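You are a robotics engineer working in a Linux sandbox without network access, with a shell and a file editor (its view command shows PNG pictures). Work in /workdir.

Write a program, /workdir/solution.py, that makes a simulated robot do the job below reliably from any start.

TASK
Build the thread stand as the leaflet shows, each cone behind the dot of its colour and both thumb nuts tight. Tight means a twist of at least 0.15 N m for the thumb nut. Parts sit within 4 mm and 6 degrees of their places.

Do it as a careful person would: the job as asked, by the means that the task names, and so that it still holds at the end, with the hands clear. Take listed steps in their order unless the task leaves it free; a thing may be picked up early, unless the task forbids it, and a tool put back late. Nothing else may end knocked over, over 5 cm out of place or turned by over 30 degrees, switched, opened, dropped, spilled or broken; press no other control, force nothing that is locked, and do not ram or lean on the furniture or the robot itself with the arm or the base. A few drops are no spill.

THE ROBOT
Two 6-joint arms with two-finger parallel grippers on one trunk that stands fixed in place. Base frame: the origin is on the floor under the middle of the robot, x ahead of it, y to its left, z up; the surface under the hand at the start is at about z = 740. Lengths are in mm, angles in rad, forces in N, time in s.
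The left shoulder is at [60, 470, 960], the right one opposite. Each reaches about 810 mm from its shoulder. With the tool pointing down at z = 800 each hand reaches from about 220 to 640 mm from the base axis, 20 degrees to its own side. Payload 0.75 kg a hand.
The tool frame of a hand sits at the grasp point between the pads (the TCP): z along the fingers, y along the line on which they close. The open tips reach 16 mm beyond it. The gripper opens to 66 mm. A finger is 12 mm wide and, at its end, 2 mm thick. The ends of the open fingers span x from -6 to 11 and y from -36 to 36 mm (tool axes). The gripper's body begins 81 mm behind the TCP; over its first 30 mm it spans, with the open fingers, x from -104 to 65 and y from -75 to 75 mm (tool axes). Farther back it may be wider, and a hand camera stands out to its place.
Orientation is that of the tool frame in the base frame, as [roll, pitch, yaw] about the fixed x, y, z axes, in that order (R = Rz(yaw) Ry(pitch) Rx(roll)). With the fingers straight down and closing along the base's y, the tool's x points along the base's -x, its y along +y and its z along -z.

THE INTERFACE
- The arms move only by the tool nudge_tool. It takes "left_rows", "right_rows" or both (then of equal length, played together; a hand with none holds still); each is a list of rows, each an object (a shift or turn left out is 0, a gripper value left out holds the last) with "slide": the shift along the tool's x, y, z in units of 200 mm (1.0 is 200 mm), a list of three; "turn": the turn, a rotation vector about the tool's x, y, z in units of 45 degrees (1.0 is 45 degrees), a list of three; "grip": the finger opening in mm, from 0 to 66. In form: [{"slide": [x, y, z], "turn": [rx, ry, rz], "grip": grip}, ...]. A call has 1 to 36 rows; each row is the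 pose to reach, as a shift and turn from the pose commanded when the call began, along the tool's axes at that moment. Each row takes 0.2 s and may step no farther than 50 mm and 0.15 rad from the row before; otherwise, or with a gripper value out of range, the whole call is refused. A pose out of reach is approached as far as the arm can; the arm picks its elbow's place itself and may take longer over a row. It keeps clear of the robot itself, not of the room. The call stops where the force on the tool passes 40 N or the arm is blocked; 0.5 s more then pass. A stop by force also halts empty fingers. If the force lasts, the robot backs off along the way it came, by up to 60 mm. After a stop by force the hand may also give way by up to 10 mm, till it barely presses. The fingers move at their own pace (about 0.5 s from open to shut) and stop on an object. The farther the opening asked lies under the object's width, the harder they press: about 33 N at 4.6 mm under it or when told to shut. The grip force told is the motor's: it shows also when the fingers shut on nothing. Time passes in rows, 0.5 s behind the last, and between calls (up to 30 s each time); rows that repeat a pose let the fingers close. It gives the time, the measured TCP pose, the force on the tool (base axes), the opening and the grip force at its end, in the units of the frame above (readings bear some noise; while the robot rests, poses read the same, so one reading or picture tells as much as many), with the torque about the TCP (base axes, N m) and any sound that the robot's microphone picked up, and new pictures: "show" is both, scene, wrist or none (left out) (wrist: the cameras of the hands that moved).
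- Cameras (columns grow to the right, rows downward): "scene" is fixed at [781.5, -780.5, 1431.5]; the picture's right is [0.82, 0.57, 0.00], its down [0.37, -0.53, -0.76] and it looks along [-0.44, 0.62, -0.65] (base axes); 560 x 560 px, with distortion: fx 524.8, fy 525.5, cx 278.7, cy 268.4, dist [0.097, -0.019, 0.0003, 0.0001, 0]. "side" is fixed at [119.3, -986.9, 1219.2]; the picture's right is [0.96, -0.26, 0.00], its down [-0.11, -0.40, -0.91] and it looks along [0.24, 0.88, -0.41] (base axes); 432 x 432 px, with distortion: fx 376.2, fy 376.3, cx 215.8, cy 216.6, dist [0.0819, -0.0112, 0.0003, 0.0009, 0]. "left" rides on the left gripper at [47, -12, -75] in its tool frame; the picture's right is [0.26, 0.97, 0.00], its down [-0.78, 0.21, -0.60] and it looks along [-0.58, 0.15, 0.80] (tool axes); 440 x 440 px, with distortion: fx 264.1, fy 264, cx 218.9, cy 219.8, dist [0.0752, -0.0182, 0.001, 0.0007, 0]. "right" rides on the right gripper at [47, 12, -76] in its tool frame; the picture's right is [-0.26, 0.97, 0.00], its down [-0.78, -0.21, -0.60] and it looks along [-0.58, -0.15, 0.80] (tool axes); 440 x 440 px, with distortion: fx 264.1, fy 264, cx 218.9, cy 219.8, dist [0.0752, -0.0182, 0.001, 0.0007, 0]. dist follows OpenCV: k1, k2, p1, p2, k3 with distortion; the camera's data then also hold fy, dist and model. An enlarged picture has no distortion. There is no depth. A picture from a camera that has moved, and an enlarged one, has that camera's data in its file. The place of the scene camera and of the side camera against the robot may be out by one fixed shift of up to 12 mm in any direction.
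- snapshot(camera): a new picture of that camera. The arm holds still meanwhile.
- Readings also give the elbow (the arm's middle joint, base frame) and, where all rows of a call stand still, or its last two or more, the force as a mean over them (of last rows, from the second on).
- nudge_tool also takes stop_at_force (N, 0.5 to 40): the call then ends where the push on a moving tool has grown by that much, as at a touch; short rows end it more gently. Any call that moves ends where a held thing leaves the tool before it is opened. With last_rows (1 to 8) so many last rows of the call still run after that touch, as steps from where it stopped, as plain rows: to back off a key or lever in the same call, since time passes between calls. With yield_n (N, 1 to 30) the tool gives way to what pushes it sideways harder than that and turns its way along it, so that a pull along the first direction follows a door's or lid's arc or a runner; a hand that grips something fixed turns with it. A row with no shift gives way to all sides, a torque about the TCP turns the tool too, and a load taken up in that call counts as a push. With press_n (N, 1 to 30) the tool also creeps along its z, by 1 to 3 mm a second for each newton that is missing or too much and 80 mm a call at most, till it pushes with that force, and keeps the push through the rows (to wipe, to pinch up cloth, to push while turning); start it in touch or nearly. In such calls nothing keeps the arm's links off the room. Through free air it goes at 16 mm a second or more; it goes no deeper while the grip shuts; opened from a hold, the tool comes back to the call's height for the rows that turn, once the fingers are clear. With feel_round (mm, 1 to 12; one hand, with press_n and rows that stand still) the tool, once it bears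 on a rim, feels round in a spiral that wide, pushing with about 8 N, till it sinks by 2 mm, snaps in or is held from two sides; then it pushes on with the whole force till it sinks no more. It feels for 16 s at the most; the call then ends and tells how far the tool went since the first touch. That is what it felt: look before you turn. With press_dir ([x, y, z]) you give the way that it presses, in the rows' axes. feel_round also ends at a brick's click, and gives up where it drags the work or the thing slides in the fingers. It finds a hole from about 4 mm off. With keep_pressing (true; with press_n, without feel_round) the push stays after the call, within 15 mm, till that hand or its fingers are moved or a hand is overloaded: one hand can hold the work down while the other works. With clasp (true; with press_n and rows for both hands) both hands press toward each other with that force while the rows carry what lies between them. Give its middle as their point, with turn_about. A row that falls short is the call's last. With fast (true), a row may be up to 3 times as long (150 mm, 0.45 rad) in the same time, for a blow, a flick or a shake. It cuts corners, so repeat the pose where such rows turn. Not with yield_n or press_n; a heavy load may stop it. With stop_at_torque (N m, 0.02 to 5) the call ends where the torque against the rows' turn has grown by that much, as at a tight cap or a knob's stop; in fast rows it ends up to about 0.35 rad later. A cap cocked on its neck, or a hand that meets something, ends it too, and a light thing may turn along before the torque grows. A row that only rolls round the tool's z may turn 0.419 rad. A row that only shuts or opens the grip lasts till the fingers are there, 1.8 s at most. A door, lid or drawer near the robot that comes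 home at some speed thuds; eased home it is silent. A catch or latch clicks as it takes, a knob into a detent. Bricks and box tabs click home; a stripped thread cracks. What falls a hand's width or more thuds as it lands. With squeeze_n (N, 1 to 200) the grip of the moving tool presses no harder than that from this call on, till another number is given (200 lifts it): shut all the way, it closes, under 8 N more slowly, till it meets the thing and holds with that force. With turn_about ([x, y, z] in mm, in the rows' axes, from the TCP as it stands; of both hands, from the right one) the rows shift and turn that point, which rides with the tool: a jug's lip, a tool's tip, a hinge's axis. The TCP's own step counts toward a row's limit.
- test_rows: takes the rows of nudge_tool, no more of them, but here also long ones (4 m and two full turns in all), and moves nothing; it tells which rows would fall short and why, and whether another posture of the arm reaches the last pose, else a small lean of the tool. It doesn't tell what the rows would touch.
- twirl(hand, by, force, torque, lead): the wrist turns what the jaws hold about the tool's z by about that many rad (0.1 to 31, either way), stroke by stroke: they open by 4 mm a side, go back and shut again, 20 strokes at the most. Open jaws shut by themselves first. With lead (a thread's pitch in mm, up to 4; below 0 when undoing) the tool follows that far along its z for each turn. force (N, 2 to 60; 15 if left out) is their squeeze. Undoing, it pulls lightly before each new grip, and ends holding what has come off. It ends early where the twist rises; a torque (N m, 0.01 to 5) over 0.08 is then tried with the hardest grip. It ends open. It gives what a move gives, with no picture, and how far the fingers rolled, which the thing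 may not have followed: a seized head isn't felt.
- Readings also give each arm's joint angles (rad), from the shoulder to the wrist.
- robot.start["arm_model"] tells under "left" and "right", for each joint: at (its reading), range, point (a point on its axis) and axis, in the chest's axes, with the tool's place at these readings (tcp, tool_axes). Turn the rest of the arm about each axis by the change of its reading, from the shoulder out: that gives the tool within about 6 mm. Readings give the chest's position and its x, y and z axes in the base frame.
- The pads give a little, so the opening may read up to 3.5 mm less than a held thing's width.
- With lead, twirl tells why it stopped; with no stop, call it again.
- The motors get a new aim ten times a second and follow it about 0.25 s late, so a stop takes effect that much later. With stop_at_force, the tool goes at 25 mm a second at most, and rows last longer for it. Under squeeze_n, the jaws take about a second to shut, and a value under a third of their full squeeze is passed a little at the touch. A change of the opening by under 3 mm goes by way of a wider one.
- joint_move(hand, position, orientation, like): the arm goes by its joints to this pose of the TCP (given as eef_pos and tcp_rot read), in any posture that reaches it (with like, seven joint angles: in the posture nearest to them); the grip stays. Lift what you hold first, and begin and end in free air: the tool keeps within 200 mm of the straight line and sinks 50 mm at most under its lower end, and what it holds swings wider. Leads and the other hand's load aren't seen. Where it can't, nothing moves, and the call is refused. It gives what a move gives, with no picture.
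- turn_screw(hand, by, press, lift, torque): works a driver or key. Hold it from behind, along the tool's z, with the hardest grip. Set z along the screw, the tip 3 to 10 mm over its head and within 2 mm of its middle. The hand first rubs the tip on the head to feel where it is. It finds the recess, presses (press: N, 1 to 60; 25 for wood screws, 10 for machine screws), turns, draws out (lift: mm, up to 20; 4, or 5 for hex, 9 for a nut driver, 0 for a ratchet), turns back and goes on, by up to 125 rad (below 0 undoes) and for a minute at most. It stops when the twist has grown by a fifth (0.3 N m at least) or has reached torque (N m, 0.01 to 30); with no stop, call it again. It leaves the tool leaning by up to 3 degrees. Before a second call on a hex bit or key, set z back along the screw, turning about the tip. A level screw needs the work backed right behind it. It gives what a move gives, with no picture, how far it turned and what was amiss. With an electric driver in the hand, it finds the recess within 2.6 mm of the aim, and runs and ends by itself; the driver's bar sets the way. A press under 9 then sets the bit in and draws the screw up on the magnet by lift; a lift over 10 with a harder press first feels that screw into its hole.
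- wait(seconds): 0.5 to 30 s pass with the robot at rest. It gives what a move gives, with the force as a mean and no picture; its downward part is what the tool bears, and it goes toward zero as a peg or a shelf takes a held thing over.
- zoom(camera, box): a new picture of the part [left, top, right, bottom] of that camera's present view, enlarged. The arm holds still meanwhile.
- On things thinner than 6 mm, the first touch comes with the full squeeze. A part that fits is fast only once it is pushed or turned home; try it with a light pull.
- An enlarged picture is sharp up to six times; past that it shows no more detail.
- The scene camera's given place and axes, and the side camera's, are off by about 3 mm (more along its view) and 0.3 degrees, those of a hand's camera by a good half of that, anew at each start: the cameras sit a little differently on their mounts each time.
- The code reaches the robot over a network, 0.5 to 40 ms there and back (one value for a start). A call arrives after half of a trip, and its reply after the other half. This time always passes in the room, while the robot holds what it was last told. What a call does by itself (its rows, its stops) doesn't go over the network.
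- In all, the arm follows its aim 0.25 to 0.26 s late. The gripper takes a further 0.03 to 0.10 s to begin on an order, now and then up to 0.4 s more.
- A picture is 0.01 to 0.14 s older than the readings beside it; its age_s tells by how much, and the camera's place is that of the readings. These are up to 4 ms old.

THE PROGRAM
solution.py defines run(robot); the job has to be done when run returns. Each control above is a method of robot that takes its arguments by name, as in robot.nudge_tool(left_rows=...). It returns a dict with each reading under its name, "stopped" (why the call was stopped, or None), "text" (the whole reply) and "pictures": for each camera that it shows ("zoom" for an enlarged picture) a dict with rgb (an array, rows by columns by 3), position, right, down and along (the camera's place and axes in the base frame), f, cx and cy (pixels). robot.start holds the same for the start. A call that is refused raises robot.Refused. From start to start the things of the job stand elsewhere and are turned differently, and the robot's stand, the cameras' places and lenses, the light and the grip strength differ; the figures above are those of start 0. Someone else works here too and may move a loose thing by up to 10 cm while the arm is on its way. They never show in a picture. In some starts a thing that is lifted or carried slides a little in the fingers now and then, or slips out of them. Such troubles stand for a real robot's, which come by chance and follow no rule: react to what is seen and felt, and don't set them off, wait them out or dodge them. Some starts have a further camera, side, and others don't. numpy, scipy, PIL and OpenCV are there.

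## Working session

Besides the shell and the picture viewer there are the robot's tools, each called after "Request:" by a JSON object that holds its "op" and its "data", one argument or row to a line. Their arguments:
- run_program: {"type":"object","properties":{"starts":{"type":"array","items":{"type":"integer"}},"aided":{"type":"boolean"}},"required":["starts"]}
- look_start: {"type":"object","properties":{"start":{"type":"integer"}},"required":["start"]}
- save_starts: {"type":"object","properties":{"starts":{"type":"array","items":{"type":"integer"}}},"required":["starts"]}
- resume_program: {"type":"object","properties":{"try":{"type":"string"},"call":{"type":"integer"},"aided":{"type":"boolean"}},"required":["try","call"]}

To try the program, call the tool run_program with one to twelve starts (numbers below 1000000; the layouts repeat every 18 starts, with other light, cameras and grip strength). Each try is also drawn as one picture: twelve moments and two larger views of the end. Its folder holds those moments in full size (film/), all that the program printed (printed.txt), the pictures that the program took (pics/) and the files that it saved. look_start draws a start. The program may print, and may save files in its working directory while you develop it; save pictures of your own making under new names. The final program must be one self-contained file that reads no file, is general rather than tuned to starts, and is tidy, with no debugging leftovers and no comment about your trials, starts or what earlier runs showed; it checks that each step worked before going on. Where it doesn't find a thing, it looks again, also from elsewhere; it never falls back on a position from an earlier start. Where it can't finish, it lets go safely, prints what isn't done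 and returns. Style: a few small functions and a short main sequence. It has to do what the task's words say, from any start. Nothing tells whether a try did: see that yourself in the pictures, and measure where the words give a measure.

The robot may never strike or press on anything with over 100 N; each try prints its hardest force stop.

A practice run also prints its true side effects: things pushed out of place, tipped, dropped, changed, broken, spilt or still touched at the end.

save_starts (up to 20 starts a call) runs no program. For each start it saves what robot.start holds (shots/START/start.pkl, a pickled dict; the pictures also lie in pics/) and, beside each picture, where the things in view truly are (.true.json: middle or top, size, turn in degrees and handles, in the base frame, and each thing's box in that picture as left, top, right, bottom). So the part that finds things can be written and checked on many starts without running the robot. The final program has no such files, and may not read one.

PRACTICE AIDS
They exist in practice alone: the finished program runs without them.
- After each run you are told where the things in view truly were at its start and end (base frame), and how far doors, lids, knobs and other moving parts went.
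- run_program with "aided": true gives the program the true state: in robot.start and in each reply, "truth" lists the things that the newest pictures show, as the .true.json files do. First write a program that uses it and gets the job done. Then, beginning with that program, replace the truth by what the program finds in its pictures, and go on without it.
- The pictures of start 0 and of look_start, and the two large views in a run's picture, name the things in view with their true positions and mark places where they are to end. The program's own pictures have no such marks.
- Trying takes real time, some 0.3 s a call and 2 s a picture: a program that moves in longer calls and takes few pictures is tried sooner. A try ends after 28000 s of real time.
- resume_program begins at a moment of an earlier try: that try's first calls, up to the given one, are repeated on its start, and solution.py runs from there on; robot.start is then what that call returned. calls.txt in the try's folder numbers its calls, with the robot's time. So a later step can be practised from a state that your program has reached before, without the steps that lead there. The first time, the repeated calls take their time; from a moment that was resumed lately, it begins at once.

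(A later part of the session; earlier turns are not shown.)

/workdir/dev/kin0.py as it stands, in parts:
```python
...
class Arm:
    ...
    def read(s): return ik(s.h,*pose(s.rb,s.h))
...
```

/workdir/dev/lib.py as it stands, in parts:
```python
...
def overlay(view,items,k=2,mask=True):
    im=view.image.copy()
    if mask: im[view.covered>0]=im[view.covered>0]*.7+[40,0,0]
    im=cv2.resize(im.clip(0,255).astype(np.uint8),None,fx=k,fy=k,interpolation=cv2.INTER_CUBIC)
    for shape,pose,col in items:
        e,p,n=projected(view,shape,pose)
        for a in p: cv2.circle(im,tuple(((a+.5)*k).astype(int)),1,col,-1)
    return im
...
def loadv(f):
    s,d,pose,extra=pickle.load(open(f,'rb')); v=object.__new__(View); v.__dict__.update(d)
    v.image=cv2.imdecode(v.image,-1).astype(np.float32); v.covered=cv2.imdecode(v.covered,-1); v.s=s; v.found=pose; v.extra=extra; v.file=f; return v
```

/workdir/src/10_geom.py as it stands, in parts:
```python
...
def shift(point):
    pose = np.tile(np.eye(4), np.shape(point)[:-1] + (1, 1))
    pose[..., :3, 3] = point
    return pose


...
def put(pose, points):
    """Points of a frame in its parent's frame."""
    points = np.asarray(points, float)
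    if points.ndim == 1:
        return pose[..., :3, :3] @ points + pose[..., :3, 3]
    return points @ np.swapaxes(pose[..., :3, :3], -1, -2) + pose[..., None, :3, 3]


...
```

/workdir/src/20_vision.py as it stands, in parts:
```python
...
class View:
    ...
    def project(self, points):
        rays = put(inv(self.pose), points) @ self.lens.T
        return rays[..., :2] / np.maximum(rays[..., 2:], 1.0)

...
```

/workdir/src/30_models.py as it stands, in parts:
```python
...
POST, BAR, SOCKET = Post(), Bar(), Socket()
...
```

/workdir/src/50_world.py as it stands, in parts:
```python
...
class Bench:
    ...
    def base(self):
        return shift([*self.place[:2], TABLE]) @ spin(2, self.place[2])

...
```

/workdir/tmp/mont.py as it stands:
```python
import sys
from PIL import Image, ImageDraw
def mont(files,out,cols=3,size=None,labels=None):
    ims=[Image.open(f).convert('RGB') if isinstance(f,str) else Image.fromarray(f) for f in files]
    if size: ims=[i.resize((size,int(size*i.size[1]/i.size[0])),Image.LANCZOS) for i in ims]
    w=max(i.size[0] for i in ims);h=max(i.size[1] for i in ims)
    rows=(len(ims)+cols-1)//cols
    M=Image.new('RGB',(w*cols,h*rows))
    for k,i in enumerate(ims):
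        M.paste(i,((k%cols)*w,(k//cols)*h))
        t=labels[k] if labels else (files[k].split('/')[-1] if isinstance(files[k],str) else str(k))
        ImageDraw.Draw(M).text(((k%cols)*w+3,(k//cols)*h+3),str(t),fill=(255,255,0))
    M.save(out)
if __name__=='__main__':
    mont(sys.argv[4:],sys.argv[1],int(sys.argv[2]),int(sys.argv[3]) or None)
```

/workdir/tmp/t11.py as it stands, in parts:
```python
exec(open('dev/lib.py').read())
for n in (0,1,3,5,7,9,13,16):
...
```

Request:
{"op": "run_program", "data": {
  "starts": [0,10,16]
}}

```text
start 0: the program ran to its end; ended at 317 s after 289 calls; force stops 0; side effects: stand nut is still touched; picture: runs/018_start0/film.png
truly, at the start (base frame, mm): thread stand base middle [381.0, 11.0, 790.0], turned -102.0 degrees; cone dish middle [489.0, -505.0, 749.0], turned 79.0 degrees; cone holder middle [248.0, 303.0, 766.0], turned -91.0 degrees; yellow overlock cone middle [490.0, 394.0, 802.0], turned -112.0 degrees; cone dish middle [252.0, -263.0, 755.0], turned -90.0 degrees; cone holder middle [250.0, 413.0, 766.0], turned -91.0 degrees; green overlock cone middle [487.0, 298.0, 802.0], turned -91.0 degrees; cone dish middle [353.0, -284.0, 755.0], turned 41.0 degrees; cone holder middle [316.0, 272.0, 766.0], turned 66.0 degrees; red overlock cone middle [402.0, 410.0, 802.0], turned -91.0 degrees; cone dish middle [595.0, -387.0, 749.0], turned -104.0 degrees; cone holder middle [321.0, 377.0, 766.0], turned 168.0 degrees; blue overlock cone middle [399.0, 300.0, 802.0], turned -91.0 degrees; thread guide bar middle [215.0, 14.0, 764.0], turned -92.0 degrees; square post middle [478.0, -268.0, 856.0], turned -90.0 degrees; square post middle [478.0, -368.0, 856.0], turned -90.0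 degrees
truly, at the end (base frame, mm): thread stand base middle [381.0, 11.0, 790.0], turned -102.0 degrees; cone dish middle [489.0, -505.0, 749.0], turned 79.0 degrees; cone holder middle [248.0, 303.0, 766.0], turned -91.0 degrees; yellow overlock cone middle [490.0, 394.0, 802.0], turned -112.0 degrees; cone dish middle [252.0, -263.0, 755.0], turned -90.0 degrees; cone holder middle [250.0, 413.0, 766.0], turned -91.0 degrees; green overlock cone middle [487.0, 298.0, 802.0], turned -91.0 degrees; cone dish middle [353.0, -284.0, 755.0], turned 41.0 degrees; cone holder middle [316.0, 272.0, 766.0], turned 66.0 degrees; red overlock cone middle [402.0, 410.0, 802.0], turned -91.0 degrees; cone dish middle [595.0, -387.0, 749.0], turned -104.0 degrees; cone holder middle [321.0, 377.0, 766.0], turned 168.0 degrees; blue overlock cone middle [399.0, 300.0, 802.0], turned -91.0 degrees; thread guide bar middle [392.0, 1.0, 900.0], turned -102.0 degrees; square post middle [518.0, 155.0, 830.0], turned -41.0 degrees; square post middle [360.0, -145.0, 866.0], turned -12.0 degrees
Trouble('the thumb nut does not catch its thread')
449

start 10: the program ran to its end; ended at 310 s after 280 calls; force stops 0; side effects: stand nut is still touched; picture: runs/018_start10/film.png
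truly, at the start (base frame, mm): thread stand base middle [459.0, 110.0, 790.0], turned -90.0 degrees; cone dish middle [302.0, -273.0, 755.0], turned -90.0 degrees; cone holder middle [327.0, 356.0, 766.0], turned 142.0 degrees; yellow overlock cone middle [521.0, 486.0, 802.0], turned -89.0 degrees; cone dish middle [424.0, -412.0, 749.0], turned -39.0 degrees; cone holder middle [281.0, 483.0, 766.0], turned -89.0 degrees; green overlock cone middle [530.0, 362.0, 802.0], turned -156.0 degrees; cone dish middle [399.0, -273.0, 755.0], turned -90.0 degrees; cone holder middle [430.0, 602.0, 760.0], turned 145.0 degrees; red overlock cone middle [433.0, 485.0, 802.0], turned -89.0 degrees; cone dish middle [400.0, -139.0, 755.0], turned -74.0 degrees; cone holder middle [360.0, 448.0, 766.0], turned 41.0 degrees; blue overlock cone middle [435.0, 375.0, 802.0], turned -89.0 degrees; thread guide bar middle [278.0, 107.0, 764.0], turned -94.0 degrees; square post middle [528.0, -168.0, 856.0], turned -90.0 degrees; square post middle [528.0, -268.0, 856.0], turned -90.0 degrees
truly, at the end (base frame, mm): thread stand base middle [437.0, 87.0, 790.0], turned -96.0 degrees; cone dish middle [301.0, -274.0, 755.0], turned -90.0 degrees; cone holder middle [327.0, 356.0, 766.0], turned 142.0 degrees; yellow overlock cone middle [521.0, 486.0, 802.0], turned -89.0 degrees; cone dish middle [424.0, -412.0, 749.0], turned -39.0 degrees; cone holder middle [281.0, 483.0, 766.0], turned -89.0 degrees; green overlock cone middle [530.0, 362.0, 802.0], turned -156.0 degrees; cone dish middle [398.0, -274.0, 755.0], turned -90.0 degrees; cone holder middle [430.0, 602.0, 760.0], turned 145.0 degrees; red overlock cone middle [433.0, 485.0, 802.0], turned -89.0 degrees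; cone dish middle [399.0, -140.0, 755.0], turned -74.0 degrees; cone holder middle [360.0, 448.0, 766.0], turned 41.0 degrees; blue overlock cone middle [435.0, 375.0, 802.0], turned -89.0 degrees; thread guide bar middle [449.0, 86.0, 967.0], turned -96.0 degrees; square post middle [464.0, 245.0, 879.0], turned 87.0 degrees; square post middle [432.0, -74.0, 866.0], turned -6.0 degrees
Trouble('the thumb nut does not catch its thread')
465

start 16: the program ran to its end; ended at 298 s after 279 calls; force stops 0; side effects: stand nut is still touched; picture: runs/018_start16/film.png
truly, at the start (base frame, mm): thread stand base middle [411.0, 8.0, 790.0], turned -93.0 degrees; cone dish middle [398.0, -529.0, 749.0], turned 167.0 degrees; cone holder middle [318.0, 337.0, 766.0], turned 63.0 degrees; yellow overlock cone middle [478.0, 368.0, 802.0], turned 87.0 degrees; cone dish middle [252.0, -263.0, 755.0], turned -90.0 degrees; cone holder middle [263.0, 528.0, 760.0], turned 103.0 degrees; green overlock cone middle [489.0, 271.0, 802.0], turned -89.0 degrees; cone dish middle [349.0, -373.0, 755.0], turned -90.0 degrees; cone holder middle [390.0, 492.0, 760.0], turned 145.0 degrees; red overlock cone middle [400.0, 380.0, 802.0], turned -89.0 degrees; cone dish middle [349.0, -263.0, 755.0], turned -90.0 degrees; cone holder middle [586.0, 392.0, 760.0], turned -172.0 degrees; blue overlock cone middle [401.0, 270.0, 802.0], turned -89.0 degrees; thread guide bar middle [235.0, 10.0, 764.0], turned -84.0 degrees; square post middle [478.0, -268.0, 856.0], turned -90.0 degrees; square post middle [478.0, -368.0, 856.0], turned -90.0 degrees
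truly, at the end (base frame, mm): thread stand base middle [411.0, 8.0, 790.0], turned -93.0 degrees; cone dish middle [398.0, -529.0, 749.0], turned 167.0 degrees; cone holder middle [318.0, 337.0, 766.0], turned 63.0 degrees; yellow overlock cone middle [478.0, 368.0, 802.0], turned 87.0 degrees; cone dish middle [252.0, -263.0, 755.0], turned -90.0 degrees; cone holder middle [263.0, 528.0, 760.0], turned 103.0 degrees; green overlock cone middle [489.0, 271.0, 802.0], turned -89.0 degrees; cone dish middle [349.0, -373.0, 755.0], turned -90.0 degrees; cone holder middle [390.0, 492.0, 760.0], turned 145.0 degrees; red overlock cone middle [400.0, 380.0, 802.0], turned -89.0 degrees; cone dish middle [349.0, -263.0, 755.0], turned -90.0 degrees; cone holder middle [586.0, 392.0, 760.0], turned -172.0 degrees; blue overlock cone middle [401.0, 270.0, 802.0], turned -89.0 degrees; thread guide bar middle [421.0, 0.0, 900.0], turned -93.0 degrees; square post middle [475.0, 99.0, 762.0], turned 49.0 degrees; square post middle [413.0, -149.0, 866.0], turned -93.0 degrees
Trouble('the thumb nut does not catch its thread')
428
```

```bash
cd /workdir && for s in 0 16 10; do echo "--$s"; awk '/seat post/{n++} n==1' runs/018_start$s/out.txt | grep -vE "steer|===" | cut -d' ' -f1,3- | sed 's/measure //' | tail -15 | cut -c1-60 | tr '\n' ';'; echo; done; cd runs; python3 ../tmp/mont.py ../tmp/a.png 4 400 $(for s in 0 16; do ls 018_start$s/m*.jpg | sed -n '6p;8,10p'; done)
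```

```text
--0
123 gap 11.30 [-0.6 -0.9 -1.2];124 post left 0.67 54 [-3.2 -2.8 -0. ] 1.23;124 hold [-90.9 2.7 33.2] [55.3 -0.6] 11.30;129 post left 0.88 56 [-1. 1.6 -0.3] 0.51;129 hold [-91.5 1.4 32.1] [55.4 -0.2] 10.90;130 base left 1.00 27 [-2.3 -0.5 -1.3 -0.3 0.4 -0.1];132 post left 0.89 56 [ 0.8 -0.3 1.2] 0.57;132 hold [-90.2 1.5 32.6] [55.3 -0.2] 10.90;133 socket left 0.78 45 [-1.7 3.5 6.4] 0.03;137 engage 0 [0. 0.] [ 1.3 -1.5 -10.8] -2.90 5.10 7.60;138 down -6.00 [13.5 -6.6 17.7] -2.20 6.00 22.50;139 post left 0.70 33 [ 0.6 -2.3 -0.1] 3.63;139 hold [-90. 3.5 33.8] [55.3 -1.2] 11.30;142 post left 0.31 15 [-5. 2.4 -1.5] 0.14;143 base left 0.63 19 [-2.1 4.9 -5.8 0.6 0.4 -0. ];
--16
120 gap 11.00 [ 0.2 -0.2 -0.1];121 post left 0.84 63 [-2.3 -1.9 -4.7] 0.21;121 hold [-96.6 3.2 34.2] [55.5 -0.2] 11.00;126 post left 0.70 59 [ 0.9 0.4 -1.6] 1.04;126 hold [-97.8 2.9 35.5] [55.3 -0.2] 11.00;127 base left 0.94 31 [ 2.3 -2.5 0. -0.3 0.3 -0.6];129 post left 0.84 64 [-0.1 -0.3 -1.1] 0.80;129 hold [-98.9 3.1 35.7] [55.4 -0.1] 11.00;130 socket left 0.75 49 [-2.1 -1.9 4.3] 0.02;133 engage 0 [0. 0.] [ -0.8 0.5 -13.2] -3.50 5.90 3.50;134 down -6.00 [ 9. -1.6 10.8] -1.80 3.70 15.80;135 post left 0.82 37 [-1.9 1.5 0. ] 1.14;135 hold [-99.3 1.5 33.9] [55.9 0.9] 11.40;138 post left 0.36 15 [-5.8 2.6 -2.7] 0.30;139 base left 0.91 32 [ 2.2 -1. -0.2 -0. 0.3 -0.2];
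--10
128 gap 11.10 [ 0.8 0.1 -0. ];129 post left 0.91 42 [ 0.7 -0.8 -0.4] 1.22;129 hold [-82.1 -0.2 58.6] [50.1 0.4] 11.10;135 post left 0.84 37 [ 0.1 0. -0.8] 0.28;135 hold [-82.7 -0.2 59. ] [50. 0.4] 11.10;136 base left 1.00 25 [ 1.2 -0.6 -0.1 0. 0.2 -0.3];138 post left 0.93 42 [ 0.5 -0.1 -1.7] 0.20;138 hold [-83.9 -0.2 60.3] [50.1 0.5] 11.10;139 socket left 0.79 11 [-0.3 -0.9 2.2] 0.03;142 engage 0 [0. 0.] [ 1.1 -0.9 -11. ] 1.70 -2.10 4.80;143 down -6.00 [ 1.7 -1.5 -2. ] 0.00 -1.20 7.60;144 post left 0.94 34 [-0.4 0.2 0. ] 0.28;144 hold [-84.1 -0.3 60. ] [50.3 0.7] 11.10;147 post left 0.81 46 [ 0.8 -1.3 0. ] 0.40;148 base left 0.89 32 [ 1.4 -1.1 2.7 0.6 -0.8 -0.5];
```

View /workdir/tmp/a.png

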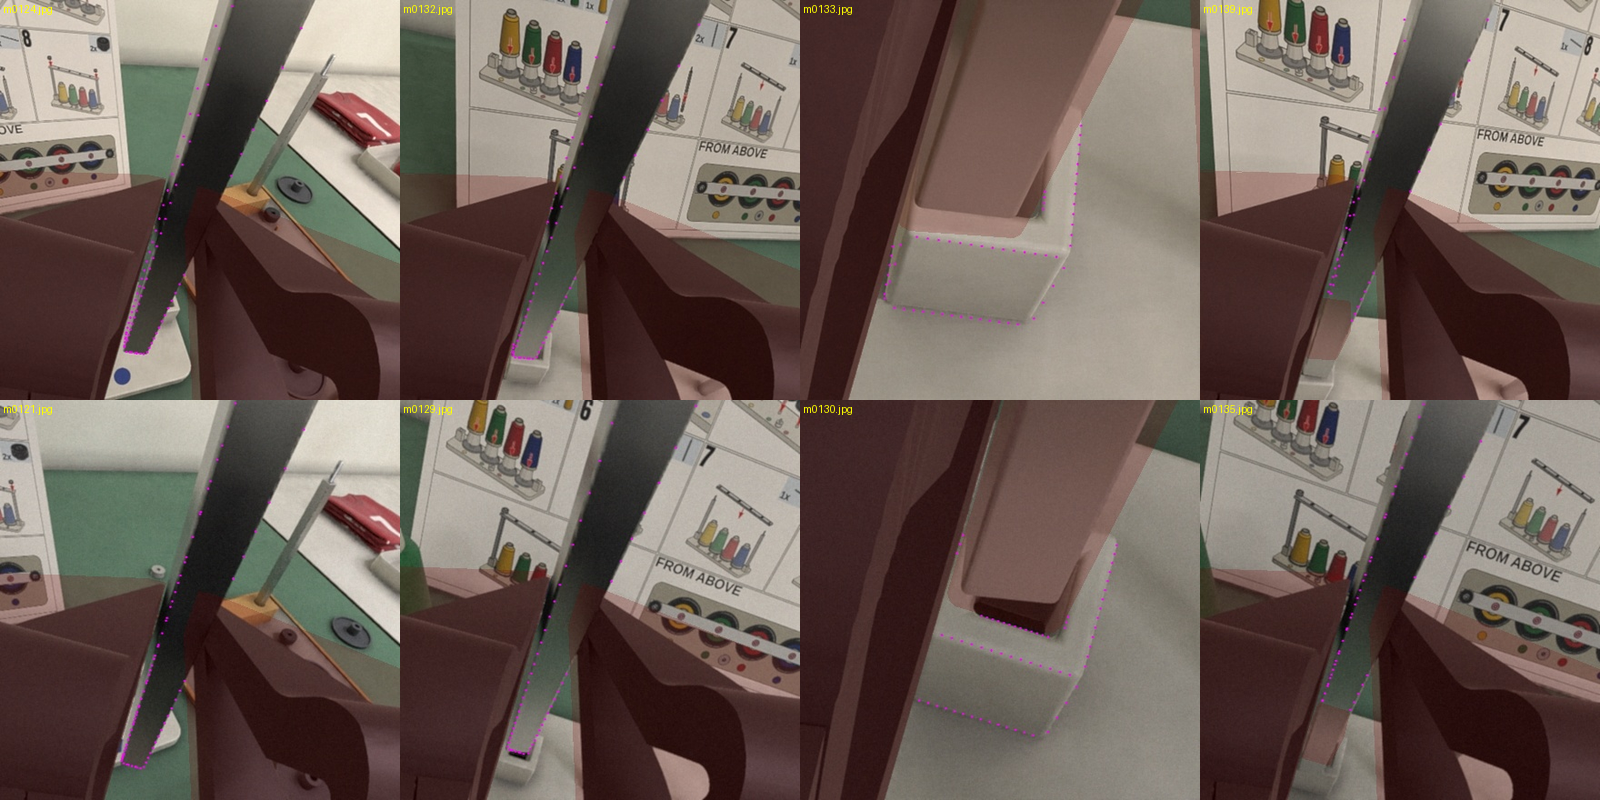

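```bash
cd /workdir && python3 - <<'E'
exec(open('dev/lib.py').read())
ims=[]
for f in ('018_start0/v0132','018_start0/v0139','018_start16/v0129','018_start16/v0135','018_start0/v0142','018_start16/v0138','018_start10/v0138','018_start10/v0144'):
    v=loadv('runs/%s.pkl'%f); bel,tool,base,held=v.extra; S=base@shift([-160,11,0])
    c=v.project(put(S,[0,0,50])); im=overlay(v,[(POST.outline,bel,(255,0,255)),(SOCKET.outline,S,(0,255,0))],k=4,mask=False); ims.append(cv2.getRectSubPix(im,(400,400) if held else (800,800),tuple(4*c)))
mont(ims,'tmp/a.png',4,380)
E
grep -E "touch|rolled|pulled|stud|drawn" runs/018_start10/out.txt | cut -d' ' -f1,3- | head -9;  grep -E "plan|bar" runs/018_start0/out.txt | cut -d' ' -f1,3- | sed -n '4,11p'
```

```text
107 drawn 586.89 [-3.1 11.8 0.9] 17.20 20.20 -11.30
247 measure stud left 0.41 25 [ 0.9 -1.1 2.9] 0.02
251 touch [ 0.8 -0.3 -6.3] 10.40 -5.70 9.20
252 rolled [ 1.2 0. -6.9] 9.40 -4.10 5.60 -0.02 0.19 0.02
253 pulled [ 0.6 0.1 -1. ] 2.60 -0.30 -8.00
258 touch [-0.1 -0.2 -5.8] 6.80 -4.00 11.20
259 rolled [ 1.6 1.2 -6.7] 0.70 -1.20 4.30 0.07 -0.01 0.02
260 pulled [1.3 1.2 0.4] 0.70 -0.70 -7.40
264 touch [ 1. -1.8 -5.9] 6.00 -3.90 10.50
176 plan right 22 37.24
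177 plan left 18 27.88
180 measure guide bar right 0.72 224 [ 1.7 -0.4 -1.4] 0.47
181 measure guide bar left 0.84 219 [ 0.4 3.6 -0.8] 0.79
188 measure guide bar right 0.81 211 [-0.2 -0.9 -1.1] 1.11
189 measure guide bar left 0.83 195 [ 0.2 0. -0.8] 0.94
191 measure guide bar right 0.82 211 [-0.1 0.1 -0.6] 1.24
192 measure guide bar left 0.80 190 [ 0.2 -0.2 1.4] 1.05
```

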